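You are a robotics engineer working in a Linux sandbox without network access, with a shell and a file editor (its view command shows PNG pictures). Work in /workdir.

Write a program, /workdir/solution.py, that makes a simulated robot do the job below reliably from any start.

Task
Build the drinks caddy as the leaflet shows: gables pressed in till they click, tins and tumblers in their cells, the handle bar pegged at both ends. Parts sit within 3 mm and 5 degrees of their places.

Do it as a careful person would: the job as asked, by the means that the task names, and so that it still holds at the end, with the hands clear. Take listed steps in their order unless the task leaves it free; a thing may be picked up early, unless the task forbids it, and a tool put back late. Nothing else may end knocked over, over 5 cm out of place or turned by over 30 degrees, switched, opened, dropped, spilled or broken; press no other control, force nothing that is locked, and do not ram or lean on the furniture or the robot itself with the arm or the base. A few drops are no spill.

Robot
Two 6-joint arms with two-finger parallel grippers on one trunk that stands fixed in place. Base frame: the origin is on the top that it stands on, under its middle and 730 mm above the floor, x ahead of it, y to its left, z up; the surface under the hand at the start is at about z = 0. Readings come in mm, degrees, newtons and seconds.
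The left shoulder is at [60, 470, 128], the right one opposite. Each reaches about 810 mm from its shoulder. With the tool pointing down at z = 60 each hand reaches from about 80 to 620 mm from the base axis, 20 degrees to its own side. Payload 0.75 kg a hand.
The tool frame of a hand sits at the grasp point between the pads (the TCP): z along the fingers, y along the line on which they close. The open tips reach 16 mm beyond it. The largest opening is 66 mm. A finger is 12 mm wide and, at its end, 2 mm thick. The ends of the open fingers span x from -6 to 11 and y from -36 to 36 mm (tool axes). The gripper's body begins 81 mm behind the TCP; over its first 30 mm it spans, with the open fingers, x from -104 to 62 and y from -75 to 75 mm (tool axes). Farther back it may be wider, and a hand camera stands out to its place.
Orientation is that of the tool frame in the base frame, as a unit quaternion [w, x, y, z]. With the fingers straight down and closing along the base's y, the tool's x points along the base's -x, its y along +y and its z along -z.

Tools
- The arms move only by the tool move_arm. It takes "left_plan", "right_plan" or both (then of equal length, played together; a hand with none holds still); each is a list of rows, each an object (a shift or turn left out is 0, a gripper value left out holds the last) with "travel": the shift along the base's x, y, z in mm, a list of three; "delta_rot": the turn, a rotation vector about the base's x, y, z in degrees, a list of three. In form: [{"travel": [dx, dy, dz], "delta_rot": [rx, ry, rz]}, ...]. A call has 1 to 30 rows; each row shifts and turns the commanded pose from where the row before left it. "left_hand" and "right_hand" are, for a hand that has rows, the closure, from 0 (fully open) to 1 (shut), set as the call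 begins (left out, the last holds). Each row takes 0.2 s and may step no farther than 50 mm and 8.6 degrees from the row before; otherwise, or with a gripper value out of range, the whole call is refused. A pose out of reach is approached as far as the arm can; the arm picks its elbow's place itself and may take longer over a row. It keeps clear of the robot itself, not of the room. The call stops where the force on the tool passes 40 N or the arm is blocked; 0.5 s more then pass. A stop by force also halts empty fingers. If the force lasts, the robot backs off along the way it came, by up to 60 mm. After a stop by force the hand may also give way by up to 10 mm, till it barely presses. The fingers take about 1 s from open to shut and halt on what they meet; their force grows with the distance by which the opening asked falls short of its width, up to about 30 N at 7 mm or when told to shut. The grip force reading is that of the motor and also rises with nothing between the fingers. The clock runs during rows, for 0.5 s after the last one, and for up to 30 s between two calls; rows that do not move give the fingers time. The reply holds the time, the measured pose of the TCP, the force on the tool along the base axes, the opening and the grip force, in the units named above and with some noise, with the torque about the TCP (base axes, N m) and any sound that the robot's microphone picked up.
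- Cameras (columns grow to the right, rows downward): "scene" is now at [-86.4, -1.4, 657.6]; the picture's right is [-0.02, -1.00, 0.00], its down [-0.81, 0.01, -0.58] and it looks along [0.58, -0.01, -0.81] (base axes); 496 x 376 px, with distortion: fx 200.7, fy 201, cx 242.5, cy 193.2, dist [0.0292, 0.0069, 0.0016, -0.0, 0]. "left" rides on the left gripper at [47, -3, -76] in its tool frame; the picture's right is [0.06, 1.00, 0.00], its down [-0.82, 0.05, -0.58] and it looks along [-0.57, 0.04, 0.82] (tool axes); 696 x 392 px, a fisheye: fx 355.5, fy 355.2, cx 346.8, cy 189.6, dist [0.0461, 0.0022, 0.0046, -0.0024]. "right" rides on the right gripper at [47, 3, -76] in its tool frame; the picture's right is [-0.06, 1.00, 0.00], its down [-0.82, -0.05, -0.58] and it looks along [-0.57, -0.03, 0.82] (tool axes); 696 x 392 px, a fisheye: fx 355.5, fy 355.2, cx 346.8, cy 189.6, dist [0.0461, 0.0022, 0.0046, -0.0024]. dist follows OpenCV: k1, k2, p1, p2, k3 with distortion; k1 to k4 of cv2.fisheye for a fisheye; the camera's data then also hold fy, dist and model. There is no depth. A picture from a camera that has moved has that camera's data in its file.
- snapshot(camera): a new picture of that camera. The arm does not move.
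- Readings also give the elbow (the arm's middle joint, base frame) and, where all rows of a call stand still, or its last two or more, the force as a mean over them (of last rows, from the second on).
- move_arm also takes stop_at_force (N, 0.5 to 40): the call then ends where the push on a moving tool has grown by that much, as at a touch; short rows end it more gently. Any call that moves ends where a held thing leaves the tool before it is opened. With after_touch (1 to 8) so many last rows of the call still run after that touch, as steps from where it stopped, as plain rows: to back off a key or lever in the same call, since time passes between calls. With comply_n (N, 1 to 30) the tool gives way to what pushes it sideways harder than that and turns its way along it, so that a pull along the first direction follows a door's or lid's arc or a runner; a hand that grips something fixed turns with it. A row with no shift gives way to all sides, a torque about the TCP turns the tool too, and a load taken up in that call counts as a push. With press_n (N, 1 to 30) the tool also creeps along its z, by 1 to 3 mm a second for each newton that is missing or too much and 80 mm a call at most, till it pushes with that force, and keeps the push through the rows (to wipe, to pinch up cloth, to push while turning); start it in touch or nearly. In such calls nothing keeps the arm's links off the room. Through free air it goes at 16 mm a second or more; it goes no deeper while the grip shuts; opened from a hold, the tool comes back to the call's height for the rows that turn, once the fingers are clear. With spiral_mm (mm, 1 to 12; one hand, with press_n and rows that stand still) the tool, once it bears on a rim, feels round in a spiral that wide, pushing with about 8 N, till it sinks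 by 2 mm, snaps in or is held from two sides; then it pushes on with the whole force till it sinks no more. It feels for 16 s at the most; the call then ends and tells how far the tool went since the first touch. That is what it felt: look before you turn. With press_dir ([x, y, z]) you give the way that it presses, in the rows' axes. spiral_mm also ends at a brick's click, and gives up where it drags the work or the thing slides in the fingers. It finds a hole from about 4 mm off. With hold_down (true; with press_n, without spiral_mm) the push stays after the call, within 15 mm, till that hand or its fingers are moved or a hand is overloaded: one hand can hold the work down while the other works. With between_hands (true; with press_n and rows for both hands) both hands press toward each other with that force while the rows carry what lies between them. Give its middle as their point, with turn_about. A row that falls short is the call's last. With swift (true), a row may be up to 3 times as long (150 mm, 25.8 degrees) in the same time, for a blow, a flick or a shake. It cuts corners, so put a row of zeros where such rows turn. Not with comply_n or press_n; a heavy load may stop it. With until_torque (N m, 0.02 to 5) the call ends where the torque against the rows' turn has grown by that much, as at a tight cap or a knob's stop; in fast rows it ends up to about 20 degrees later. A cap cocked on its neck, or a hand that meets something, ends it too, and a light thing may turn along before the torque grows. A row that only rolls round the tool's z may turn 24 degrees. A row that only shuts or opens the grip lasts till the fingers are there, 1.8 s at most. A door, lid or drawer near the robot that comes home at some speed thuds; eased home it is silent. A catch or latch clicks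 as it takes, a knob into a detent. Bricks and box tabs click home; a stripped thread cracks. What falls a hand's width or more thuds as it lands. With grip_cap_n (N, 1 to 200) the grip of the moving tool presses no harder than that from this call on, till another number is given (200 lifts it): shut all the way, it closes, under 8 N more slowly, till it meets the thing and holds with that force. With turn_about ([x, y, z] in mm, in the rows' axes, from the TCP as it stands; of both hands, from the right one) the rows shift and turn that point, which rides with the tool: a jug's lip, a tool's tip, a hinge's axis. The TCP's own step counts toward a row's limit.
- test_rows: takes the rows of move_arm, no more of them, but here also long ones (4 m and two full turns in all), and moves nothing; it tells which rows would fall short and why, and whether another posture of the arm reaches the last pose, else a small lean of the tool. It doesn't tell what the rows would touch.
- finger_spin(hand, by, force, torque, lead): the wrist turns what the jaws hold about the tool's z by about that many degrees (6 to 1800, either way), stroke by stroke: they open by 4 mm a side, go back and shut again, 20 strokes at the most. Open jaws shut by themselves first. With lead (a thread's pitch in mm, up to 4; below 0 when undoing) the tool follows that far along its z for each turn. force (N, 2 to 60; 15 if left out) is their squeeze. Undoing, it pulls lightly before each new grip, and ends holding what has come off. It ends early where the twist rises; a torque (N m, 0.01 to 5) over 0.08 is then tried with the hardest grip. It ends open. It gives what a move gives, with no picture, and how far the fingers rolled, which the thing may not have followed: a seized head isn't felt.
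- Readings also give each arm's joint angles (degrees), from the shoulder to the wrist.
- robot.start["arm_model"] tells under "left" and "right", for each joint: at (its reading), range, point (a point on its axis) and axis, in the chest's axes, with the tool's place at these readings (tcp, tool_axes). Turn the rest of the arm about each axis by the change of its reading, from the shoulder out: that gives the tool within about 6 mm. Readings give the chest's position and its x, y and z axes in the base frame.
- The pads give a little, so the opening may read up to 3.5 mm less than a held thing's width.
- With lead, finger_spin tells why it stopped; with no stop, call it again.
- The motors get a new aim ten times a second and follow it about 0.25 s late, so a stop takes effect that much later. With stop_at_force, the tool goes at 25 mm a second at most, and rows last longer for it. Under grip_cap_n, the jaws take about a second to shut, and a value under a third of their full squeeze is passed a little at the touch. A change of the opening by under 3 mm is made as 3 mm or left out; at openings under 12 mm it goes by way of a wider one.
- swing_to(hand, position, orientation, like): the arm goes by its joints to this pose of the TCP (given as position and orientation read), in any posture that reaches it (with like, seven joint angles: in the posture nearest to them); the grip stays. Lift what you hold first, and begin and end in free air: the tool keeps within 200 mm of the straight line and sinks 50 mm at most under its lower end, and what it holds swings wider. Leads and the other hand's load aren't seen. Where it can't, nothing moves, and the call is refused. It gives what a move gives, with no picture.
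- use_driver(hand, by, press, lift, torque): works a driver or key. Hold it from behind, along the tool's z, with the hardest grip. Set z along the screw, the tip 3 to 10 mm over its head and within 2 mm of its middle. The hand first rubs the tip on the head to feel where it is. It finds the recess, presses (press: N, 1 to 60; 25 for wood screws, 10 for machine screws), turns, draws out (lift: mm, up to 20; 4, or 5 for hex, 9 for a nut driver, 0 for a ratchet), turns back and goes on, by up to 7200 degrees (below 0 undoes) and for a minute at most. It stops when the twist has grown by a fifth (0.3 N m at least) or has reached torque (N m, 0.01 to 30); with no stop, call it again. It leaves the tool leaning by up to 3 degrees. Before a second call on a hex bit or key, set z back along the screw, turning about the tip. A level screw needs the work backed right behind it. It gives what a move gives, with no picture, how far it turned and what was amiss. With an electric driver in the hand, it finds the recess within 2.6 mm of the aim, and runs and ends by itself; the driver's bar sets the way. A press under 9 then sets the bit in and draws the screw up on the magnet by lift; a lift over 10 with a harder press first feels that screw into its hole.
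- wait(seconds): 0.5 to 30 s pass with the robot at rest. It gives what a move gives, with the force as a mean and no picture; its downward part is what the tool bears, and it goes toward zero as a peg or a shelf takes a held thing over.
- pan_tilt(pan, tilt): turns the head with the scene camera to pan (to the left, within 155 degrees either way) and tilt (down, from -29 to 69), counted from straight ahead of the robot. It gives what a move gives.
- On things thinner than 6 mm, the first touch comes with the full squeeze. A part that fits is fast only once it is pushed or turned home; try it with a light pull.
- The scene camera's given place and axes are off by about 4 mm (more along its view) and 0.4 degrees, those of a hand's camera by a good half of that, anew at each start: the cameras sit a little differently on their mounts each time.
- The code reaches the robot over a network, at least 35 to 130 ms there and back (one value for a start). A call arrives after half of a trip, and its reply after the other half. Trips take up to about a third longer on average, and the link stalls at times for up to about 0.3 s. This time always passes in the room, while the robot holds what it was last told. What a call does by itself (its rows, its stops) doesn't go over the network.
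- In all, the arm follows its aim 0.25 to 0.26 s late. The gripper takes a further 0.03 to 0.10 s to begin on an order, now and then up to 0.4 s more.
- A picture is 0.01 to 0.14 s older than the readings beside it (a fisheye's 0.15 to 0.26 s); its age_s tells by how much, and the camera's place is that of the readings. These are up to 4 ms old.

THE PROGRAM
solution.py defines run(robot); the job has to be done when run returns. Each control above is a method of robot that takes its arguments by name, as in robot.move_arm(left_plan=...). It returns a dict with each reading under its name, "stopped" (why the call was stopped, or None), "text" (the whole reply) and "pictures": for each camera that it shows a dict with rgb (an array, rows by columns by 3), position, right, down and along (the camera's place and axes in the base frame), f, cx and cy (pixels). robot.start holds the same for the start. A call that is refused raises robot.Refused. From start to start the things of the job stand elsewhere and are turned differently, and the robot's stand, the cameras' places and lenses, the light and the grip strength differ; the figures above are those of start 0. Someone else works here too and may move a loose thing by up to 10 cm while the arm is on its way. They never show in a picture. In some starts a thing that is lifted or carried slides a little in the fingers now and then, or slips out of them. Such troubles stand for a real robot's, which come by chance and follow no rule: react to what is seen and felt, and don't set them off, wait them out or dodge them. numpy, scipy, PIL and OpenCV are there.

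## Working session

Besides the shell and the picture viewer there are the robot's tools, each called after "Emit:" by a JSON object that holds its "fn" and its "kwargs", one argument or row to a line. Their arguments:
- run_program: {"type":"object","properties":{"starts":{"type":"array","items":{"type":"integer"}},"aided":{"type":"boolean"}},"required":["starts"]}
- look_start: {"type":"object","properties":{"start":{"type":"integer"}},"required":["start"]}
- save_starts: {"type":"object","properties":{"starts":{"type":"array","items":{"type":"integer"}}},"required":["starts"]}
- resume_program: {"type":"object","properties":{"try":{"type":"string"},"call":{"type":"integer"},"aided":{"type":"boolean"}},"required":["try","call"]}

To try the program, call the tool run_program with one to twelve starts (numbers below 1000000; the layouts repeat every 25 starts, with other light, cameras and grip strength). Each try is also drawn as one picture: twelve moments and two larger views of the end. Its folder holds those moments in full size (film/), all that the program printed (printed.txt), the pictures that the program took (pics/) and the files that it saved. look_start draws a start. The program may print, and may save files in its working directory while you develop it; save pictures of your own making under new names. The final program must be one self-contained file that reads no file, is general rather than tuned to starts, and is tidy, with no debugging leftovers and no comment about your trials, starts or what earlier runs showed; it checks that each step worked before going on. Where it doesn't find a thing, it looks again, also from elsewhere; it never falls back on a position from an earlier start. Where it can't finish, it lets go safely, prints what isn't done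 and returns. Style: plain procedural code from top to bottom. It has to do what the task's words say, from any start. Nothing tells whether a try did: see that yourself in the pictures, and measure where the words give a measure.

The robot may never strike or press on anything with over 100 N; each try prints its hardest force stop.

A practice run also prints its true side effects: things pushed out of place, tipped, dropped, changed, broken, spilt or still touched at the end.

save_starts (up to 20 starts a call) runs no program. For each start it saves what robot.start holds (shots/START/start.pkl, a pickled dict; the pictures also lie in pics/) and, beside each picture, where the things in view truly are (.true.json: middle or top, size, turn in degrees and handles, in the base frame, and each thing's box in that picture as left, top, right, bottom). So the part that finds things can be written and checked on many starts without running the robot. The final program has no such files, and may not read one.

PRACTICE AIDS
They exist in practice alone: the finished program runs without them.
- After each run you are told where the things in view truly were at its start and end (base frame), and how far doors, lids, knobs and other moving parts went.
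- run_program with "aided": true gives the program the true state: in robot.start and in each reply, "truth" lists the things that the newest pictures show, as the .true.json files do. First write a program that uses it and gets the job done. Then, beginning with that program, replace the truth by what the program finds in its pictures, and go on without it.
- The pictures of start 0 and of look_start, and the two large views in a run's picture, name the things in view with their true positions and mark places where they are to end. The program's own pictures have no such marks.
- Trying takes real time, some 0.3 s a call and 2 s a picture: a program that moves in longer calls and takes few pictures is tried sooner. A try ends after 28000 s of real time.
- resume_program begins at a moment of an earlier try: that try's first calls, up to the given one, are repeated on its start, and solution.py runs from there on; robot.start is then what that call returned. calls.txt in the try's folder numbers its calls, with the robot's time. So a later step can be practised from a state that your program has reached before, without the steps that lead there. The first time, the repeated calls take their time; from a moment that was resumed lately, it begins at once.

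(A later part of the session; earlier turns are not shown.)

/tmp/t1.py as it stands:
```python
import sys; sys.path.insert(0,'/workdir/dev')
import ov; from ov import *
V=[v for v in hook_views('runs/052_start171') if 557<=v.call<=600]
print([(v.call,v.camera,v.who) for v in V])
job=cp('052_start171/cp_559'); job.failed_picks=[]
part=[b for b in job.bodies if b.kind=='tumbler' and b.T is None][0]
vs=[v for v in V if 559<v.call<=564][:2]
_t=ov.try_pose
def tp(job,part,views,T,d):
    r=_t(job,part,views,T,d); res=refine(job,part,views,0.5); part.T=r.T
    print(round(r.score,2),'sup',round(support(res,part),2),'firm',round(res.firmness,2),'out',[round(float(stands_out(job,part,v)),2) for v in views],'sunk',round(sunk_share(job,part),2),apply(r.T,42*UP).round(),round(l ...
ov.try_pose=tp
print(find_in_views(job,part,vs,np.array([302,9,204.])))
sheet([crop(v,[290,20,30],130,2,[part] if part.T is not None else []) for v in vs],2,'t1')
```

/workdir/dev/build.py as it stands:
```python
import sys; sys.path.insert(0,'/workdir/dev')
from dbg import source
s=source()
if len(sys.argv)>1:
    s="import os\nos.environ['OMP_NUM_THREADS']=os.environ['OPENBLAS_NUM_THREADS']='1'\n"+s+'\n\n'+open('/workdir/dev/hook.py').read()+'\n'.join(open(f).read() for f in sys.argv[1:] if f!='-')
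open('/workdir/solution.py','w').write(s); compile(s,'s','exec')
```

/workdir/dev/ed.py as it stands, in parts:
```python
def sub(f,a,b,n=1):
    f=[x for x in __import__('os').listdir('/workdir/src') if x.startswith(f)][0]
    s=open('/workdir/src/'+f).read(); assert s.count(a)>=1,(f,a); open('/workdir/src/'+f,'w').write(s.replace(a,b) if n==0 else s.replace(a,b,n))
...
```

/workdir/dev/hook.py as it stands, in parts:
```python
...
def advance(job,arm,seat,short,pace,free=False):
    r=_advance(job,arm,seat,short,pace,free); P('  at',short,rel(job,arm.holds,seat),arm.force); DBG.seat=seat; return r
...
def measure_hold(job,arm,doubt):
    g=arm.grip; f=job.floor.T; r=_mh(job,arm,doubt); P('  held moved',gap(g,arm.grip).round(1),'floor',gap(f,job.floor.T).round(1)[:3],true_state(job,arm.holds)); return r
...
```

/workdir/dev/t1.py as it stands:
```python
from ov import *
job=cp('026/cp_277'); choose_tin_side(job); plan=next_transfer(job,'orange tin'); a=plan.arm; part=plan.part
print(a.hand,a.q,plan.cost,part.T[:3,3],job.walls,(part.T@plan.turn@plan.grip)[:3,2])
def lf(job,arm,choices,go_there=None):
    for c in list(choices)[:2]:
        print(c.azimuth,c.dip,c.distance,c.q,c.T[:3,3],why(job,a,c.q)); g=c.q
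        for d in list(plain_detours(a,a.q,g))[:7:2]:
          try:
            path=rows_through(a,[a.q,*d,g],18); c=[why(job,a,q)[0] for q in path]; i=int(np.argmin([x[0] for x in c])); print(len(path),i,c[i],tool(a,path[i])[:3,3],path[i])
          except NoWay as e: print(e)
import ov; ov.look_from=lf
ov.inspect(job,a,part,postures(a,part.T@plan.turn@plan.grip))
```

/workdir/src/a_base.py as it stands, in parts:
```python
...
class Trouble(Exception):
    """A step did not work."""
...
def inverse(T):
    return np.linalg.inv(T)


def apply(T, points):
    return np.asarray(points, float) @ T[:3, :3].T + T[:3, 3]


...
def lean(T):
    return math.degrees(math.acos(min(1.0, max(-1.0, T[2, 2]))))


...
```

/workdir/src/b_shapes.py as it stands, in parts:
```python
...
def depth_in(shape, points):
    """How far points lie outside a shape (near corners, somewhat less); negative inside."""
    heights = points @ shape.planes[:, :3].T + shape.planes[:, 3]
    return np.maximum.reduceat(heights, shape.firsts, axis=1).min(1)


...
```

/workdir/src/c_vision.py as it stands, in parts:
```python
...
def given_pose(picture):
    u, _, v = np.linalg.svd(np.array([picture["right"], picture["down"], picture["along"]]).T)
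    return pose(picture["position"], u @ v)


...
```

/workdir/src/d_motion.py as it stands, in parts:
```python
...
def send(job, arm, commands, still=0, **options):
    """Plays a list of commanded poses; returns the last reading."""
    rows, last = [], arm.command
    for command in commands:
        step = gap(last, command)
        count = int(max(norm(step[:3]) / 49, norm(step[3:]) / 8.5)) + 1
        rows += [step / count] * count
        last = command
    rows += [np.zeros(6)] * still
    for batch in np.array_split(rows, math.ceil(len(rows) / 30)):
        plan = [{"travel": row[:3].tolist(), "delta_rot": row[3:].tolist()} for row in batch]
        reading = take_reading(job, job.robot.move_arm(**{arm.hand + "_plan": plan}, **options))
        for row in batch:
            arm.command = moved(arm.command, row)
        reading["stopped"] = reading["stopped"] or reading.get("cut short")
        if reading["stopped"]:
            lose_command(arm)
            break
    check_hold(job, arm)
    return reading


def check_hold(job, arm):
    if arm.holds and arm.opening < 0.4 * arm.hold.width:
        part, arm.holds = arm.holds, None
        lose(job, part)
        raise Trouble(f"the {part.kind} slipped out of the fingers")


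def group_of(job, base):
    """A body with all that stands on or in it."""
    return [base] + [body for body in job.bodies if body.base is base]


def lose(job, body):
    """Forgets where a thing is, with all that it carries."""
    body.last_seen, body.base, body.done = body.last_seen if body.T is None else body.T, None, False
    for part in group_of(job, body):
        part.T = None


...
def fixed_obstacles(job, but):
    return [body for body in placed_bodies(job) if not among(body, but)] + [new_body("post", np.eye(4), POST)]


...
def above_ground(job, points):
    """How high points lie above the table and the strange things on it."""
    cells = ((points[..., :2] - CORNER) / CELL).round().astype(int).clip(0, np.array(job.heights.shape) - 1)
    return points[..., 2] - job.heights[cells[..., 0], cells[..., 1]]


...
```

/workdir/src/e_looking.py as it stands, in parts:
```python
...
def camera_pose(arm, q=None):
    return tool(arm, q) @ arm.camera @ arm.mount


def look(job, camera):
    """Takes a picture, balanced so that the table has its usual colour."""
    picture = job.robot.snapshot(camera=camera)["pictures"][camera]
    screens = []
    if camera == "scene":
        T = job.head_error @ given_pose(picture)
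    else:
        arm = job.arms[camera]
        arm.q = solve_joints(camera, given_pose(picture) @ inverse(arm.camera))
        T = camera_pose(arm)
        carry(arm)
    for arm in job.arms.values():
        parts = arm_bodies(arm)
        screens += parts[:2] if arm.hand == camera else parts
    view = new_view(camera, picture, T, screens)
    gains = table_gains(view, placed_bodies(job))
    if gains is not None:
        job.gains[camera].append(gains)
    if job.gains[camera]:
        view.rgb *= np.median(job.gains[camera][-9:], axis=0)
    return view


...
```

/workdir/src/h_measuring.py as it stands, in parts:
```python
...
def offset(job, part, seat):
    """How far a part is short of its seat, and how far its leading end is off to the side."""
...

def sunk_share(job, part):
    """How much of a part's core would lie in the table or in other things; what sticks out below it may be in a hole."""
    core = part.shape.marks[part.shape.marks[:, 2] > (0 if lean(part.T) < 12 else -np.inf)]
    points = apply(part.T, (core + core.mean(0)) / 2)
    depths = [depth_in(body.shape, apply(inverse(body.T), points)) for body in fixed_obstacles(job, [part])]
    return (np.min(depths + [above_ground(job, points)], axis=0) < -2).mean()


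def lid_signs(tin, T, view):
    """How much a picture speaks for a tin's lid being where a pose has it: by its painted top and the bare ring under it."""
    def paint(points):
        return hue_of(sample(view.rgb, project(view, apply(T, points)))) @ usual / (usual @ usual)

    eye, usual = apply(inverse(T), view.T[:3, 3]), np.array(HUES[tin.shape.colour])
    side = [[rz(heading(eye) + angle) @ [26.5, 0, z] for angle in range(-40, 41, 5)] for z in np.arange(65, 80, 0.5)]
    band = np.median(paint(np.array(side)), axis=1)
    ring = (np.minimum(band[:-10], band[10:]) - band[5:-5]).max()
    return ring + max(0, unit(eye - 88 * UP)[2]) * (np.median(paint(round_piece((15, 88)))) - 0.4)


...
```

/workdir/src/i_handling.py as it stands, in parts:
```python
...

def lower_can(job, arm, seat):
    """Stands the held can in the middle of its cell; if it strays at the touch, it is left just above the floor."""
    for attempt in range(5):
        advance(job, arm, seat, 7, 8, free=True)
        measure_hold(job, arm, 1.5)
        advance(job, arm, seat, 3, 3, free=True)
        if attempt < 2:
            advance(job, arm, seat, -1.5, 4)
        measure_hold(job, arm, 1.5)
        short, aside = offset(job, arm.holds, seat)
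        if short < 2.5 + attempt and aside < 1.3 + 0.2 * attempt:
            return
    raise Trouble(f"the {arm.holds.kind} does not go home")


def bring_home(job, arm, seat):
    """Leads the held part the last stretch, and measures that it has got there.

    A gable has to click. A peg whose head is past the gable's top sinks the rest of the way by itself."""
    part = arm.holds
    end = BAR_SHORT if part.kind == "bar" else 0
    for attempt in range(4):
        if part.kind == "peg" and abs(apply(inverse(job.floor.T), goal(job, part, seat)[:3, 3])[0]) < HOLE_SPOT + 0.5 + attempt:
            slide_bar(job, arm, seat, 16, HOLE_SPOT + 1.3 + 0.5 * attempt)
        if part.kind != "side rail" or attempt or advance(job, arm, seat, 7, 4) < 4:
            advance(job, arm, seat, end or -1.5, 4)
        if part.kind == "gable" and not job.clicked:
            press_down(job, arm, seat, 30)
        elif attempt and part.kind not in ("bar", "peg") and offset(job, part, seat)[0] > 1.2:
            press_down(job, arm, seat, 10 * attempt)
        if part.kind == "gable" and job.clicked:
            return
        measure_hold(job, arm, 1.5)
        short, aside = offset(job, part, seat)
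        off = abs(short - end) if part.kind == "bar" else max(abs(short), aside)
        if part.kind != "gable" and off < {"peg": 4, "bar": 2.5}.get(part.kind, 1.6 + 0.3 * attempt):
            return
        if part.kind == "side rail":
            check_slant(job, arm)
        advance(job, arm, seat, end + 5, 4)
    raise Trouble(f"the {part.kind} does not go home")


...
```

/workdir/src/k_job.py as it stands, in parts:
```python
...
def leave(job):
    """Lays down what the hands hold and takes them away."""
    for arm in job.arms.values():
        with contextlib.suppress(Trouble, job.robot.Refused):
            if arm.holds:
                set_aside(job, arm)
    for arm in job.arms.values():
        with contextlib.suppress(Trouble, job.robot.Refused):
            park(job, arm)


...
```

```bash
cd /workdir && cat > /tmp/e.py <<'E'
import sys; sys.path.insert(0,'/workdir/dev')
from ed import *
cut('e_','    screens = []\n    if camera == "scene":','    for arm in job.arms.values():\n        parts','''    T, screens = job.head_error @ given_pose(picture) if camera == "scene" else camera_pose(job.arms[camera]), []
''')
sub('d_','    check_hold(job, arm)\n    return reading','    check_holds(job, "left the tool" in str(reading["stopped"]))\n    return reading')
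cut('d_','def check_hold(job, arm):','def group_of','''def check_holds(job, slipped):
    for arm in job.arms.values():
        if arm.holds and (slipped or arm.opening < 0.4 * arm.hold.width):
            part, arm.holds = arm.holds, None
            lose(job, part)
            raise Trouble(f"the {part.kind} slipped out of the fingers")


''')
cut('h_','def sunk_share','def lid_signs','''def sunk_share(job, part):
    """How much of a part's core would lie in the table or in other things, and how deep their edges would cut into it.

    What sticks out below a standing part may be in a hole."""
    core, others = part.shape.marks[part.shape.marks[:, 2] > (0 if lean(part.T) < 12 else -np.inf)], fixed_obstacles(job, [part])
    points = apply(part.T, (core + core.mean(0)) / 2)
    depths = [depth_in(body.shape, apply(inverse(body.T), points)) for body in others]
    edges = np.vstack([apply(inverse(part.T) @ body.T, body.shape.marks) for body in others])
    cut = -depth_in(part.shape, edges).min(initial=-8) - 8
    return (np.min(depths + [above_ground(job, points)], axis=0) < -2).mean() + cut / 25


''')
cut('i_','def lower_can','def bring_home','''def lower_can(job, arm, seat):
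    """Stands the held can in the middle of its cell."""
    for attempt in range(5):
        advance(job, arm, seat, 7, 8, free=True)
        measure_hold(job, arm, 1.5)
        advance(job, arm, seat, 3, 3, free=True)
        advance(job, arm, seat, -1.5, 4)
        measure_hold(job, arm, 1.5)
        short, aside = offset(job, arm.holds, seat)
        if short < 2.5 + 1.5 * attempt and aside < 1.3 + 0.4 * attempt:
            return
    raise Trouble(f"the {arm.holds.kind} does not go home")


''')
E
python /tmp/e.py; grep -n "check_hold\b\|check_hold(" src/*.py dev/*.py; sed -n 29,50p src/b_shapes.py; python dev/lint.py; python /tmp/t1.py; cat dev/x6.py; sed -n 1,18p dev/hook.py
```

```text
def make_shape(colour, pieces, spacing=5.0):
    planes, firsts, marks = [], [], []
    for corners in pieces:
        hull = ConvexHull(corners)
        firsts.append(len(planes))
        planes += list(hull.equations[np.unique(hull.equations.round(4) + 0, axis=0, return_index=True)[1]])
        for i, j in itertools.product(range(len(hull.simplices)) if spacing else (), range(3)):
            one, two = hull.equations[i, :3], hull.equations[hull.neighbors[i, j], :3]
            if i < hull.neighbors[i, j] and one @ two < 0.9999:
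                a, b = corners[np.delete(hull.simplices[i], j)]
                count = max(1, round(norm(b - a) / spacing))
                marks += [[a + (b - a) * (k + 0.5) / count, unit(b - a), one, two] for k in range(count)]
    corners = np.vstack(pieces)
    shape = Record(colour=colour, planes=np.array(planes), firsts=np.array(firsts), corners=corners,
                   low=corners.min(0), high=corners.max(0))
    point, along, one, two = np.array(marks).reshape(-1, 4, 3).transpose(1, 0, 2)
    cosine = (one * two).sum(1, keepdims=True)
    probes = (one + two, 0.5 * one - unit(two - cosine * one), 0.5 * two - unit(one - cosine * two))
    keep = np.all([depth_in(shape, point + 0.2 * probe) > 0 for probe in probes], axis=0)
    shape.marks, shape.along, shape.one, shape.two = point[keep], along[keep], one[keep], two[keep]
    return shape

unused ['FINGER', 'FINGERTIP', 'RIM_SECTION', 'angle']
long 
dups []
[(562, 'left', 'look_from'), (564, 'left', 'look_from'), (565, 'left', 'look_from'), (567, 'left', 'look_from'), (569, 'left', 'look_from'), (571, 'left', 'look_from'), (575, 'scene', 'scene_view'), (578, 'scene', 'scene_view'), (581, 'scene', 'scene_view'), (583, 'right', 'look_from'), (585, 'right', 'look_from'), (587, 'right', 'look_from'), (589, 'right', 'look_from'), (591, 'left', 'look_from'), (593, 'left', 'look_from'), (596, 'left', 'look_from'), (598, 'left', 'look_from')]
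-0.23 sup 0.17 firm 0.05 out [-0.19, 0.23] sunk 0.0 [303.   8. 205.] 2
-0.08 sup 0.29 firm 0.15 out [0.2, -0.11] sunk 0.0 [299.  11.  56.] 0
-0.03 sup 0.28 firm 0.12 out [0.21, -0.07] sunk 0.0 [304.   7.  41.] 0
0.32 sup 0.66 firm 0.4 out [0.27, 0.09] sunk 0.22 [298.  12.  25.] 87
-0.08 sup 0.31 firm 0.14 out [0.12, 0.1] sunk 0.01 [277.  -2.  83.] 96
-0.12 sup 0.39 firm 0.29 out [0.18, 0.15] sunk 0.22 [270.  -2.  75.] 78
-0.7 sup 0.33 firm 0.22 out [0.1, -0.03] sunk 0.58 [278.  -8.  67.] 47
-0.3 sup 0.51 firm 0.15 out [0.22, 0.15] sunk 0.45 [278.  12.  75.] 70
False
MOST_TROUBLES=5
def run(robot):
  try:
    job=start_job(robot); build(job); P('BUILT'); print('BUILT')
  except Exception as e: P(traceback.format_exc()); print('FAILED',repr(e)[:100]); job=DBG.job
  leave(job)
  P('cpu',time.process_time())
import sys; sys.path.insert(0,'/workdir/dev')
import dbg,time,traceback,pickle
cv2.setNumThreads(1)
DBG=Record(n=0,job=None,t=0)
def P(*a):
    with open('log.txt','a') as f: print('[%d %.0f]'%(DBG.job.robot.n,DBG.t),*a,file=f)
def show(view,res,scale=2,gain=1.15):
    im=cv2.resize((view.rgb*gain).clip(0,255).astype(np.uint8),None,fx=scale,fy=scale,interpolation=cv2.INTER_CUBIC)
    for m in res.marks:
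        if m.view is view:
            for u,h in zip(project(view,m.points),m.hits):
                cv2.circle(im,tuple(int(c) for c in np.round(((u+.5)*scale-.5)*16)),14,(0,255,255) if h else (255,0,255),-1,cv2.LINE_AA,4)
    return im[::-1,::-1].copy() if view.fisheye else im
def logged(f):
    def g(views,bodies,scene,freedoms,*a,**k):
        DBG.depth+=1
        try: r=f(views,bodies,scene,freedoms,*a,**k)
        finally: DBG.depth-=1
```

```bash
cd /workdir && rm -f dev/resume.txt; python dev/build.py dev/x6.py && python -c "import ast;ast.parse(open('solution.py').read())"; df -h /workdir | tail -1; du -sh runs
```

```text
/dev/vda        252G   25G   57G  31% /
23G	runs
```

Emit:
{"fn": "run_program", "kwargs": {
  "starts": [171,180,181,182,183,184,185,186,187,188],
  "aided": true
}}

```text
start 171: the program ran to its end; ended at 1401 s after 764 calls; force stops 0; side effects: none; picture: runs/053_start171/film.png
truly, at the start (base frame, mm): caddy floor middle [247.0, -10.0, 6.0], turned -97.0 degrees; divider middle [223.0, 266.0, 41.0], turned -65.0 degrees; side rail middle [208.0, -291.0, 35.0], turned -84.0 degrees; handle peg middle [359.0, -215.0, 13.0], turned 86.0 degrees; divider middle [242.0, 225.0, 41.0], turned -65.0 degrees; side rail middle [253.0, -286.0, 35.0], turned -84.0 degrees; handle peg middle [327.0, -255.0, 40.0], turned -146.0 degrees; middle rail middle [297.0, -281.0, 35.0], turned -84.0 degrees; handle bar middle [470.0, 11.0, 8.0], turned -106.0 degrees; orange powder tin middle [586.0, 264.0, 44.0], turned 124.0 degrees; steel tumbler middle [467.0, -201.0, 42.0], turned 120.0 degrees; lemon powder tin middle [380.0, 178.0, 44.0], turned -95.0 degrees; steel tumbler middle [439.0, -311.0, 42.0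], turned -75.0 degrees; berry powder tin middle [459.0, 306.0, 44.0], turned -162.0 degrees; steel tumbler middle [546.0, -328.0, 42.0], turned -110.0 degrees; gable middle [185.0, 347.0, 89.0], turned -65.0 degrees
truly, at the end (base frame, mm): caddy floor middle [237.0, -16.0, 6.0], turned -136.0 degrees; divider middle [213.0, -39.0, 32.0], turned 44.0 degrees; side rail middle [282.0, -63.0, 37.0], turned -136.0 degrees; handle peg middle [157.0, -92.0, 148.0], turned 149.0 degrees; divider middle [261.0, 7.0, 32.0], turned 44.0 degrees; side rail middle [191.0, 32.0, 37.0], turned 44.0 degrees; handle peg middle [318.0, 62.0, 148.0], turned 133.0 degrees; middle rail middle [237.0, -15.0, 37.0], turned -136.0 degrees; handle bar middle [237.0, -15.0, 140.0], turned -136.0 degrees; orange powder tin middle [167.0, -38.0, 56.0], turned 19.0 degrees; steel tumbler middle [212.0, -85.0, 54.0], turned -53.0 degrees; lemon powder tin middle [213.0, 8.0, 56.0], turned 142.0 degrees; steel tumbler middle [260.0, -38.0, 54.0], turned -50.0 degrees; berry powder tin middle [261.0, 55.0, 56.0], turned -170.0 degrees; steel tumbler middle [307.0, 7.0, 54.0], turned -53.0 degrees; gable middle [308.0, 53.0, 80.0], turned 44.0 degrees
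Trying again: the orange tin has slid in the fingers.
Trying again: the berry tin is off its place.
Trying again: the berry tin is off its place.
Trying again: the bar slipped out of the fingers.
BUILT

start 180: the program ran to its end; ended at 1367 s after 720 calls; force stops 0; side effects: none; picture: runs/053_start180/film.png
truly, at the start (base frame, mm): caddy floor middle [263.0, 2.0, 6.0], turned 1.0 degrees; divider middle [165.0, 247.0, 41.0], turned -66.0 degrees; side rail middle [210.0, -261.0, 35.0], turned -97.0 degrees; handle peg middle [352.0, -249.0, 40.0], turned 83.0 degrees; divider middle [184.0, 206.0, 41.0], turned -66.0 degrees; side rail middle [254.0, -267.0, 35.0], turned -97.0 degrees; handle peg middle [305.0, -403.0, 26.0], turned 176.0 degrees; middle rail middle [299.0, -272.0, 35.0], turned -97.0 degrees; handle bar middle [417.0, -42.0, 8.0], turned -95.0 degrees; orange powder tin middle [330.0, 212.0, 44.0], turned -76.0 degrees; steel tumbler middle [491.0, -187.0, 42.0], turned 90.0 degrees; lemon powder tin middle [407.0, 220.0, 44.0], turned -96.0 degrees; steel tumbler middle [496.0, -278.0, 42.0], turned -127.0 degrees; berry powder tin middle [408.0, 324.0, 44.0], turned -31.0 degrees; steel tumbler middle [461.0, -449.0, 42.0], turned -74.0 degrees; gable middle [128.0, 329.0, 89.0], turned -66.0 degrees
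truly, at the end (base frame, mm): caddy floor middle [246.0, -15.0, 6.0], turned 66.0 degrees; divider middle [260.0, 15.0, 32.0], turned 66.0 degrees; side rail middle [186.0, 12.0, 37.0], turned -114.0 degrees; handle peg middle [292.0, 85.0, 148.0], turned 172.0 degrees; divider middle [233.0, -45.0, 32.0], turned 66.0 degrees; side rail middle [306.0, -42.0, 37.0], turned -114.0 degrees; handle peg middle [200.0, -116.0, 148.0], turned -20.0 degrees; middle rail middle [246.0, -15.0, 37.0], turned -114.0 degrees; handle bar middle [246.0, -15.0, 140.0], turned -114.0 degrees; orange powder tin middle [190.0, -62.0, 56.0], turned -166.0 degrees; steel tumbler middle [303.0, 33.0, 54.0], turned 119.0 degrees; lemon powder tin middle [217.0, -2.0, 56.0], turned 172.0 degrees; steel tumbler middle [277.0, -29.0, 54.0], turned 175.0 degrees; berry powder tin middle [243.0, 59.0, 56.0], turned 22.0 degrees; steel tumbler middle [249.0, -89.0, 54.0], turned 20.0 degrees; gable middle [205.0, -106.0, 80.0], turned -114.0 degrees
Trying again: the tumbler is not where it was.
Trying again: the tumbler has slid in the fingers.
BUILT

start 181: the program ran to its end; ended at 1268 s after 675 calls; force stops 0; side effects: none; picture: runs/053_start181/film.png
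truly, at the start (base frame, mm): caddy floor middle [232.0, 62.0, 6.0], turned -164.0 degrees; divider middle [264.0, 326.0, 41.0], turned -95.0 degrees; side rail middle [130.0, -234.0, 35.0], turned -58.0 degrees; handle peg middle [261.0, -128.0, 26.0], turned -9.0 degrees; divider middle [260.0, 281.0, 41.0], turned -95.0 degrees; side rail middle [168.0, -211.0, 35.0], turned -58.0 degrees; handle peg middle [261.0, -213.0, 40.0], turned 9.0 degrees; middle rail middle [206.0, -187.0, 35.0], turned -58.0 degrees; handle bar middle [436.0, 51.0, 8.0], turned -96.0 degrees; orange powder tin middle [469.0, 362.0, 44.0], turned 112.0 degrees; steel tumbler middle [494.0, -163.0, 42.0], turned 179.0 degrees; lemon powder tin middle [434.0, 270.0, 44.0], turned -156.0 degrees; steel tumbler middle [409.0, -244.0, 42.0], turned 146.0 degrees; berry powder tin middle [271.0, 530.0, 44.0], turned 39.0 degrees; steel tumbler middle [578.0, -259.0, 42.0], turned 158.0 degrees; gable middle [272.0, 416.0, 89.0], turned -95.0 degrees
truly, at the end (base frame, mm): caddy floor middle [194.0, 60.0, 6.0], turned -92.0 degrees; divider middle [195.0, 93.0, 32.0], turned -92.0 degrees; side rail middle [260.0, 58.0, 37.0], turned -92.0 degrees; handle peg middle [192.0, -52.0, 148.0], turned 44.0 degrees; divider middle [193.0, 26.0, 32.0], turned -92.0 degrees; side rail middle [128.0, 62.0, 37.0], turned -92.0 degrees; handle peg middle [197.0, 170.0, 148.0], turned 113.0 degrees; middle rail middle [194.0, 60.0, 37.0], turned -92.0 degrees; handle bar middle [194.0, 60.0, 140.0], turned -91.0 degrees; orange powder tin middle [229.0, 126.0, 56.0], turned -69.0 degrees; steel tumbler middle [160.0, 62.0, 54.0], turned -178.0 degrees; lemon powder tin middle [227.0, 59.0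, 56.0], turned -126.0 degrees; steel tumbler middle [159.0, -5.0, 54.0], turned 6.0 degrees; berry powder tin middle [225.0, -8.0, 56.0], turned 99.0 degrees; steel tumbler middle [162.0, 127.0, 54.0], turned -170.0 degrees; gable middle [197.0, 159.0, 80.0], turned 88.0 degrees
Trying again: the fingers met something on their way to the lemon tin.
Trying again: the lemon tin is not where it was.
BUILT

start 182: the program ran to its end; ended at 1310 s after 718 calls; force stops 0; side effects: none; picture: runs/053_start182/film.png
truly, at the start (base frame, mm): caddy floor middle [194.0, 34.0, 6.0], turned 171.0 degrees; divider middle [198.0, 267.0, 41.0], turned -115.0 degrees; side rail middle [185.0, -266.0, 35.0], turned -95.0 degrees; handle peg middle [308.0, -206.0, 18.0], turned 170.0 degrees; divider middle [179.0, 226.0, 41.0], turned -115.0 degrees; side rail middle [229.0, -270.0, 35.0], turned -95.0 degrees; handle peg middle [329.0, -334.0, 40.0], turned -66.0 degrees; middle rail middle [274.0, -274.0, 35.0], turned -95.0 degrees; handle bar middle [460.0, 6.0, 8.0], turned -76.0 degrees; orange powder tin middle [393.0, 188.0, 44.0], turned 159.0 degrees; steel tumbler middle [451.0, -187.0, 42.0], turned 64.0 degrees; lemon powder tin middle [477.0, 198.0, 44.0], turned -84.0 degrees; steel tumbler middle [552.0, -295.0, 42.0], turned -117.0 degrees; berry powder tin middle [400.0, 305.0, 44.0], turned -62.0 degrees; steel tumbler middle [450.0, -337.0, 42.0], turned -73.0 degrees; gable middle [237.0, 348.0, 89.0], turned -115.0 degrees
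truly, at the end (base frame, mm): caddy floor middle [231.0, 20.0, 6.0], turned -111.0 degrees; divider middle [243.0, 51.0, 32.0], turned 69.0 degrees; side rail middle [170.0, 44.0, 37.0], turned -111.0 degrees; handle peg middle [192.0, -82.0, 148.0], turned 110.0 degrees; divider middle [220.0, -11.0, 32.0], turned -111.0 degrees; side rail middle [293.0, -3.0, 37.0], turned -111.0 degrees; handle peg middle [270.0, 124.0, 148.0], turned 52.0 degrees; middle rail middle [231.0, 20.0, 37.0], turned -110.0 degrees; handle bar middle [232.0, 21.0, 140.0], turned -111.0 degrees; orange powder tin middle [178.0, -30.0, 56.0], turned 84.0 degrees; steel tumbler middle [263.0, 9.0, 54.0], turned 166.0 degrees; lemon powder tin middle [201.0, 32.0, 56.0], turned -5.0 degrees; steel tumbler middle [285.0, 70.0, 54.0], turned 0.0 degrees; berry powder tin middle [222.0, 94.0, 56.0], turned -65.0 degrees; steel tumbler middle [239.0, -53.0, 54.0], turned 171.0 degrees; gable middle [266.0, 113.0, 80.0], turned -111.0 degrees
Trying again: the tumbler is off its place.
BUILT

start 183: the program ran to its end; ended at 1285 s after 692 calls; force stops 0; side effects: none; picture: runs/053_start183/film.png
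truly, at the start (base frame, mm): caddy floor middle [242.0, 28.0, 6.0], turned -12.0 degrees; divider middle [230.0, 229.0, 41.0], turned -89.0 degrees; side rail middle [119.0, -243.0, 35.0], turned -89.0 degrees; handle peg middle [282.0, -208.0, 26.0], turned 36.0 degrees; divider middle [231.0, 184.0, 41.0], turned -89.0 degrees; side rail middle [164.0, -242.0, 35.0], turned -89.0 degrees; handle peg middle [260.0, -271.0, 40.0], turned 91.0 degrees; middle rail middle [209.0, -241.0, 35.0], turned -89.0 degrees; handle bar middle [403.0, 16.0, 8.0], turned -89.0 degrees; orange powder tin middle [461.0, 261.0, 44.0], turned 91.0 degrees; steel tumbler middle [344.0, -244.0, 42.0], turned 108.0 degrees; lemon powder tin middle [375.0, 203.0, 44.0], turned 108.0 degrees; steel tumbler middle [431.0, -224.0, 42.0], turned 111.0 degrees; berry powder tin middle [458.0, 346.0, 44.0], turned -33.0 degrees; steel tumbler middle [399.0, -382.0, 42.0], turned 178.0 degrees; gable middle [229.0, 319.0, 89.0], turned -89.0 degrees
truly, at the end (base frame, mm): caddy floor middle [214.0, -7.0, 6.0], turned -99.0 degrees; divider middle [208.0, -40.0, 32.0], turned -99.0 degrees; side rail middle [279.0, -18.0, 37.0], turned -99.0 degrees; handle peg middle [195.0, -116.0, 148.0], turned 121.0 degrees; divider middle [219.0, 26.0, 32.0], turned 81.0 degrees; side rail middle [148.0, 4.0, 37.0], turned -99.0 degrees; handle peg middle [232.0, 102.0, 148.0], turned -159.0 degrees; middle rail middle [214.0, -7.0, 37.0], turned -99.0 degrees; handle bar middle [214.0, -7.0, 140.0], turned -99.0 degrees; orange powder tin middle [170.0, -66.0, 56.0], turned 22.0 degrees; steel tumbler middle [246.0, -12.0, 54.0], turned 28.0 degrees; lemon powder tin middle [182.0, -1.0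, 56.0], turned 90.0 degrees; steel tumbler middle [257.0, 53.0, 54.0], turned -120.0 degrees; berry powder tin middle [192.0, 63.0, 56.0], turned 104.0 degrees; steel tumbler middle [235.0, -76.0, 54.0], turned 84.0 degrees; gable middle [197.0, -105.0, 80.0], turned -99.0 degrees
BUILT

start 184: the program ran to its end; ended at 1649 s after 929 calls; force stops 0; side effects: none; picture: runs/053_start184/film.png
truly, at the start (base frame, mm): caddy floor middle [218.0, 201.0, 6.0], turned 40.0 degrees; divider middle [255.0, 426.0, 41.0], turned -88.0 degrees; side rail middle [130.0, -86.0, 35.0], turned -88.0 degrees; handle peg middle [253.0, -27.0, 18.0], turned 155.0 degrees; divider middle [257.0, 381.0, 41.0], turned -88.0 degrees; side rail middle [175.0, -84.0, 35.0], turned -88.0 degrees; handle peg middle [323.0, -189.0, 26.0], turned 180.0 degrees; middle rail middle [220.0, -83.0, 35.0], turned -88.0 degrees; handle bar middle [403.0, 199.0, 8.0], turned -95.0 degrees; orange powder tin middle [492.0, 504.0, 44.0], turned 49.0 degrees; steel tumbler middle [484.0, 144.0, 42.0], turned 168.0 degrees; lemon powder tin middle [425.0, 410.0, 44.0], turned -109.0 degrees; steel tumbler middle [430.0, -127.0, 42.0], turned 178.0 degrees; berry powder tin middle [348.0, 605.0, 44.0], turned 111.0 degrees; steel tumbler middle [474.0, -236.0, 42.0], turned 127.0 degrees; gable middle [251.0, 521.0, 89.0], turned -88.0 degrees
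truly, at the end (base frame, mm): caddy floor middle [210.0, 178.0, 6.0], turned 56.0 degrees; divider middle [229.0, 205.0, 32.0], turned -124.0 degrees; side rail middle [265.0, 141.0, 37.0], turned -124.0 degrees; handle peg middle [272.0, 269.0, 148.0], turned -171.0 degrees; divider middle [192.0, 150.0, 32.0], turned -124.0 degrees; side rail middle [155.0, 215.0, 37.0], turned 56.0 degrees; handle peg middle [148.0, 84.0, 148.0], turned 145.0 degrees; middle rail middle [211.0, 178.0, 37.0], turned -124.0 degrees; handle bar middle [210.0, 177.0, 140.0], turned -124.0 degrees; orange powder tin middle [146.0, 143.0, 56.0], turned 21.0 degrees; steel tumbler middle [201.0, 105.0, 54.0], turned 78.0 degrees; lemon powder tin middle [185.0, 196.0, 56.0], turned 20.0 degrees; steel tumbler middle [238.0, 159.0, 54.0], turned -122.0 degrees; berry powder tin middle [221.0, 253.0, 56.0], turned 107.0 degrees; steel tumbler middle [275.0, 214.0, 54.0], turned 151.0 degrees; gable middle [155.0, 95.0, 80.0], turned -123.0 degrees
Trying again: the berry tin is not where it was.
Trying again: the tumbler is off its place.
Trying again: the tumbler is off its place.
Trying again: no arm can get at the bar.
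Trying again: the tumbler is off its place.
Trying again: the tumbler is off its place.
BUILT

start 185: the program ran to its end; ended at 1239 s after 704 calls; force stops 0; side effects: none; picture: runs/053_start185/film.png
truly, at the start (base frame, mm): caddy floor middle [261.0, 24.0, 6.0], turned -84.0 degrees; divider middle [185.0, 247.0, 41.0], turned -116.0 degrees; side rail middle [189.0, -277.0, 35.0], turned -92.0 degrees; handle peg middle [351.0, -245.0, 26.0], turned 164.0 degrees; divider middle [166.0, 206.0, 41.0], turned -116.0 degrees; side rail middle [234.0, -278.0, 35.0], turned -92.0 degrees; handle peg middle [328.0, -311.0, 40.0], turned 88.0 degrees; middle rail middle [279.0, -279.0, 35.0], turned -92.0 degrees; handle bar middle [445.0, -13.0, 8.0], turned -66.0 degrees; orange powder tin middle [429.0, 262.0, 44.0], turned 104.0 degrees; steel tumbler middle [413.0, -195.0, 42.0], turned 127.0 degrees; lemon powder tin middle [402.0, 172.0, 44.0], turned 88.0 degrees; steel tumbler middle [415.0, -295.0, 42.0], turned 135.0 degrees; berry powder tin middle [315.0, 437.0, 44.0], turned -48.0 degrees; steel tumbler middle [476.0, -384.0, 42.0], turned -150.0 degrees; gable middle [224.0, 328.0, 89.0], turned -116.0 degrees
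truly, at the end (base frame, mm): caddy floor middle [252.0, -2.0, 6.0], turned -117.0 degrees; divider middle [237.0, -32.0, 32.0], turned 64.0 degrees; side rail middle [311.0, -32.0, 37.0], turned -117.0 degrees; handle peg middle [203.0, -102.0, 148.0], turned -132.0 degrees; divider middle [267.0, 27.0, 32.0], turned 64.0 degrees; side rail middle [193.0, 27.0, 37.0], turned -117.0 degrees; handle peg middle [302.0, 97.0, 148.0], turned 169.0 degrees; middle rail middle [251.0, -2.0, 37.0], turned -117.0 degrees; handle bar middle [253.0, -2.0, 140.0], turned -117.0 degrees; orange powder tin middle [194.0, -46.0, 56.0], turned 102.0 degrees; steel tumbler middle [311.0, 42.0, 54.0], turned 123.0 degrees; lemon powder tin middle [223.0, 13.0, 56.0], turned -39.0 degrees; steel tumbler middle [252.0, -75.0, 54.0], turned -112.0 degrees; berry powder tin middle [250.0, 72.0, 56.0], turned 117.0 degrees; steel tumbler middle [281.0, -16.0, 54.0], turned -23.0 degrees; gable middle [296.0, 87.0, 80.0], turned 64.0 degrees
BUILT

start 186: the program ran to its end; ended at 1515 s after 798 calls; force stops 0; side effects: none; picture: runs/053_start186/film.png
truly, at the start (base frame, mm): caddy floor middle [178.0, -13.0, 6.0], turned -103.0 degrees; divider middle [203.0, 224.0, 41.0], turned -115.0 degrees; side rail middle [212.0, -336.0, 35.0], turned -55.0 degrees; handle peg middle [310.0, -231.0, 40.0], turned 125.0 degrees; divider middle [184.0, 184.0, 41.0], turned -115.0 degrees; side rail middle [249.0, -310.0, 35.0], turned -55.0 degrees; handle peg middle [311.0, -284.0, 33.0], turned 66.0 degrees; middle rail middle [285.0, -285.0, 35.0], turned -55.0 degrees; handle bar middle [410.0, 19.0, 8.0], turned -139.0 degrees; orange powder tin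 middle [369.0, 304.0, 44.0], turned -38.0 degrees; steel tumbler middle [450.0, -184.0, 42.0], turned -74.0 degrees; lemon powder tin middle [355.0, 196.0, 44.0], turned 105.0 degrees; steel tumbler middle [567.0, -283.0, 42.0], turned -161.0 degrees; berry powder tin middle [392.0, 438.0, 44.0], turned -14.0 degrees; steel tumbler middle [522.0, -391.0, 42.0], turned -20.0 degrees; gable middle [242.0, 306.0, 89.0], turned -115.0 degrees
truly, at the end (base frame, mm): caddy floor middle [192.0, -1.0, 6.0], turned -119.0 degrees; divider middle [209.0, 28.0, 32.0], turned 61.0 degrees; side rail middle [134.0, 30.0, 37.0], turned -119.0 degrees; handle peg middle [138.0, -99.0, 148.0], turned -132.0 degrees; divider middle [177.0, -30.0, 32.0], turned -119.0 degrees; side rail middle [250.0, -33.0, 37.0], turned -119.0 degrees; handle peg middle [246.0, 95.0, 148.0], turned 5.0 degrees; middle rail middle [193.0, -1.0, 37.0], turned -119.0 degrees; handle bar middle [192.0, -2.0, 140.0], turned 61.0 degrees; orange powder tin middle [132.0, -44.0, 56.0], turned -49.0 degrees; steel tumbler middle [222.0, -17.0, 54.0], turned 53.0 degrees; lemon powder tin middle [163.0, 14.0, 56.0], turned -76.0 degrees; steel tumbler middle [254.0, 41.0, 54.0], turned -117.0 degrees; berry powder tin middle [196.0, 73.0, 56.0], turned 88.0 degrees; steel tumbler middle [190.0, -75.0, 54.0], turned 119.0 degrees; gable middle [144.0, -88.0, 80.0], turned 61.0 degrees
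Trying again: the tumbler is off its place.
Trying again: the peg is gone from its place.
BUILT

start 187: the program ran to its end; ended at 1231 s after 676 calls; force stops 0; side effects: none; picture: runs/053_start187/film.png
truly, at the start (base frame, mm): caddy floor middle [317.0, 87.0, 6.0], turned -1.0 degrees; divider middle [268.0, 308.0, 41.0], turned -88.0 degrees; side rail middle [98.0, -161.0, 35.0], turned -92.0 degrees; handle peg middle [240.0, -78.0, 18.0], turned 89.0 degrees; divider middle [269.0, 263.0, 41.0], turned -88.0 degrees; side rail middle [143.0, -162.0, 35.0], turned -92.0 degrees; handle peg middle [393.0, -231.0, 26.0], turned 157.0 degrees; middle rail middle [188.0, -164.0, 35.0], turned -92.0 degrees; handle bar middle [488.0, 68.0, 8.0], turned 94.0 degrees; orange powder tin middle [435.0, 337.0, 44.0], turned 80.0 degrees; steel tumbler middle [344.0, -105.0, 42.0], turned 154.0 degrees; lemon powder tin middle [403.0, 251.0, 44.0], turned 112.0 degrees; steel tumbler middle [501.0, -196.0, 42.0], turned 132.0 degrees; berry powder tin middle [400.0, 568.0, 44.0], turned 47.0 degrees; steel tumbler middle [583.0, -303.0, 42.0], turned 83.0 degrees; gable middle [265.0, 398.0, 89.0], turned -88.0 degrees
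truly, at the end (base frame, mm): caddy floor middle [197.0, 78.0, 6.0], turned 79.0 degrees; divider middle [204.0, 110.0, 32.0], turned 78.0 degrees; side rail middle [262.0, 65.0, 37.0], turned -101.0 degrees; handle peg middle [219.0, 186.0, 148.0], turned 5.0 degrees; divider middle [191.0, 45.0, 32.0], turned -102.0 degrees; side rail middle [133.0, 91.0, 37.0], turned -101.0 degrees; handle peg middle [175.0, -32.0, 148.0], turned -85.0 degrees; middle rail middle [197.0, 78.0, 37.0], turned -101.0 degrees; handle bar middle [197.0, 77.0, 140.0], turned 78.0 degrees; orange powder tin middle [244.0, 135.0, 56.0], turned 142.0 degrees; steel tumbler middle [178.0, 148.0, 54.0], turned -127.0 degrees; lemon powder tin middle [229.0, 71.0, 56.0], turned 171.0 degrees; steel tumbler middle [152.0, 19.0, 54.0], turned 76.0 degrees; berry powder tin middle [217.0, 4.0, 56.0], turned -145.0 degrees; steel tumbler middle [165.0, 85.0, 54.0], turned 113.0 degrees; gable middle [217.0, 176.0, 80.0], turned -101.0 degrees
BUILT

start 188: the program ran to its end; ended at 1322 s after 740 calls; force stops 0; side effects: none; picture: runs/053_start188/film.png
truly, at the start (base frame, mm): caddy floor middle [235.0, 75.0, 6.0], turned -107.0 degrees; divider middle [283.0, 332.0, 41.0], turned -106.0 degrees; side rail middle [128.0, -218.0, 35.0], turned -77.0 degrees; handle peg middle [269.0, -128.0, 18.0], turned -136.0 degrees; divider middle [271.0, 289.0, 41.0], turned -106.0 degrees; side rail middle [171.0, -208.0, 35.0], turned -77.0 degrees; handle peg middle [236.0, -170.0, 18.0], turned -169.0 degrees; middle rail middle [215.0, -197.0, 35.0], turned -77.0 degrees; handle bar middle [434.0, 72.0, 8.0], turned 97.0 degrees; orange powder tin middle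 [462.0, 380.0, 44.0], turned 166.0 degrees; steel tumbler middle [408.0, -149.0, 42.0], turned 46.0 degrees; lemon powder tin middle [466.0, 263.0, 44.0], turned 171.0 degrees; steel tumbler middle [506.0, -206.0, 42.0], turned -42.0 degrees; berry powder tin middle [404.0, 593.0, 44.0], turned -24.0 degrees; steel tumbler middle [362.0, -328.0, 42.0], turned 125.0 degrees; gable middle [309.0, 418.0, 89.0], turned -106.0 degrees
truly, at the end (base frame, mm): caddy floor middle [216.0, 62.0, 6.0], turned -117.0 degrees; divider middle [201.0, 33.0, 32.0], turned -118.0 degrees; side rail middle [274.0, 31.0, 37.0], turned -117.0 degrees; handle peg middle [267.0, 162.0, 148.0], turned -162.0 degrees; divider middle [231.0, 92.0, 32.0], turned -118.0 degrees; side rail middle [158.0, 92.0, 37.0], turned -117.0 degrees; handle peg middle [165.0, -36.0, 148.0], turned 139.0 degrees; middle rail middle [216.0, 62.0, 37.0], turned -118.0 degrees; handle bar middle [216.0, 63.0, 140.0], turned 63.0 degrees; orange powder tin middle [157.0, 17.0, 56.0], turned 52.0 degrees; steel tumbler middle [246.0, 47.0, 54.0], turned 111.0 degrees; lemon powder tin middle [188.0, 77.0, 56.0], turned 30.0 degrees; steel tumbler middle [276.0, 105.0, 54.0], turned 64.0 degrees; berry powder tin middle [216.0, 135.0, 56.0], turned -130.0 degrees; steel tumbler middle [216.0, -12.0, 54.0], turned 179.0 degrees; gable middle [170.0, -26.0, 80.0], turned 62.0 degrees
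Trying again: the orange tin has slid in the fingers.
Trying again: the tumbler is off its place.
BUILT
```

```bash
cd /workdir; python dev/release.py 053; cat dev/seats.py; python dev/seats.py 053 | tail -30; cat dev/endchk.py
```

```text
all 70 held [0.56 0.56] tilt [0.27 0.41] meas [0.74 0.7 ] true [0.91 0.75] m-p [-0.11  0.14] [0.79 0.57] t-p [-0.01  0.2 ] [0.96 0.73] t-m [0.11 0.06] [0.47 0.62]
tin 32 held [0.59 0.57] tilt [0.29 0.46] meas [0.87 0.62] true [0.95 0.86] m-p [-0.21  0.16] [0.94 0.61] t-p [-0.29 -0.14] [1.09 0.75] t-m [-0.08 -0.3 ] [0.41 0.57]
tum 38 held [0.54 0.55] tilt [0.26 0.36] meas [0.62 0.76] true [0.87 0.66] m-p [-0.03  0.12] [0.65 0.55] t-p [0.23 0.48] [0.83 0.71] t-m [0.26 0.36] [0.52 0.66]
down 69 held [0.57 0.56] tilt [0.27 0.41] meas [0.74 0.7 ] true [0.91 0.76] m-p [-0.11  0.15] [0.8  0.58] t-p [-0.01  0.2 ] [0.97 0.73] t-m [0.1  0.06] [0.47 0.63]
above 1 held [0.38 0.68] tilt [0.06 0.13] meas [0.69 0.16] true [0.17 0.39] m-p [-0.31 -0.52] [0.31 0.52] t-p [ 0.21 -0.29] [0.21 0.29] t-m [0.52 0.23] [0.52 0.23]
0 [ 0.74  1.31  0.04 -0.03] 0.7947120245306489 0.7102936813518123
1 [0.78 0.6  0.02 0.06] 0.6572702843106675 0.46627287615060137
import sys,re,glob,ast,numpy as np
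for run in sorted(glob.glob('/workdir/runs/'+sys.argv[1]+'*')):
    L=[ast.literal_eval(l[l.index('seats')+6:]) for l in open(run+'/log.txt') if '] seats' in l]
    f=lambda s:' '.join('%.1f'%np.hypot(*x[1][:2]) for x in s if x[0] not in('peg','bar'))
    one=[s[0] for s in L if len(s)==1]
    print(run[-3:],f(one),'|',' | '.join(f(s) for s in L if len(s)>1))
171 1.1 0.6 2.1 2.7 0.5 1.0 0.1 0.4 | 1.1 0.4 0.8 1.1 0.7 0.6 | 1.1 0.3 0.3 1.3 0.7 0.7 | 0.9 0.5 0.7 0.9 0.6 0.4
180 1.3 0.4 0.8 0.7 1.0 1.4 | 1.1 0.9 0.9 1.0 1.1 0.2 | 1.6 0.9 0.6 1.3 1.6 0.6
181 0.6 0.4 0.8 0.8 1.3 0.7 | 0.9 0.2 0.8 0.9 0.7 0.6 | 0.8 0.2 0.7 0.6 1.0 0.6
182 0.4 0.4 1.6 0.4 2.2 0.8 0.5 | 0.9 0.5 1.5 0.3 1.0 0.7 | 0.7 0.1 2.4 0.9 0.6 1.4
183 1.3 0.7 0.9 0.1 0.7 0.7 | 0.3 1.2 1.3 1.5 0.4 1.0 | 0.2 0.8 0.8 1.8 0.4 0.7
184 0.4 1.4 1.0 0.9 1.4 1.1 0.6 0.4 1.5 1.1 0.1 | 0.7 1.7 1.1 1.7 1.7 1.7 | 0.6 1.3 1.0 0.2 1.2 2.0 | 0.7 1.5 1.0 1.0 0.8 1.2 | 0.7 1.6 1.2 0.7 2.5 1.8 | 1.0 1.4 1.0 0.6 0.3 2.8 | 1.0 1.4 1.0 0.6 1.2 0.5 | 1.1 1.6 1.3 0.6 1.3 0.6
185 1.0 0.4 0.9 1.0 0.8 1.0 | 0.7 0.6 1.3 0.8 0.5 1.5 | 0.9 0.2 1.6 0.9 0.6 1.6
186 0.8 0.5 0.4 0.4 0.8 1.3 0.2 | 0.7 0.5 0.8 0.9 1.1 1.8 | 0.8 0.1 0.4 0.7 0.9 0.5 | 0.7 0.2 0.0 0.6 0.4 0.5
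187 1.1 0.7 1.5 0.6 0.5 0.8 | 1.1 0.9 1.4 0.5 1.3 0.3 | 1.5 0.4 1.8 0.8 1.1 0.1
188 1.0 1.1 0.8 0.4 2.2 0.7 1.1 | 1.6 1.6 0.9 0.6 0.3 0.7 | 1.0 0.6 1.7 0.4 0.6 1.1
import sys,re,numpy as np
def check(n,pts):
    # pts: floor, div, side, div, side, mid, gable, 6 cans (x,y each)
    p=np.array(pts,float).reshape(-1,2); c=p[:6].mean(0)
    u=(p[6]-c)*99; d=p[1]-p[3]; u+=d*33*np.sign(d@u); s=p[2]-p[4]; s=np.array([s[1],-s[0]]); u+=s*66*np.sign(s@u); u/=np.linalg.norm(u)
    q=(p[7:]-c)@np.array([u,[-u[1],u[0]]]).T; seat=np.c_[np.round(q[:,0]/66)*66,np.sign(q[:,1])*33]
    print(n,np.linalg.norm(q-seat,axis=1).round(1))
for l in sys.stdin:
    v=[float(x) for x in l.split()]
    if v: check(int(v[0]),v[1:])
```

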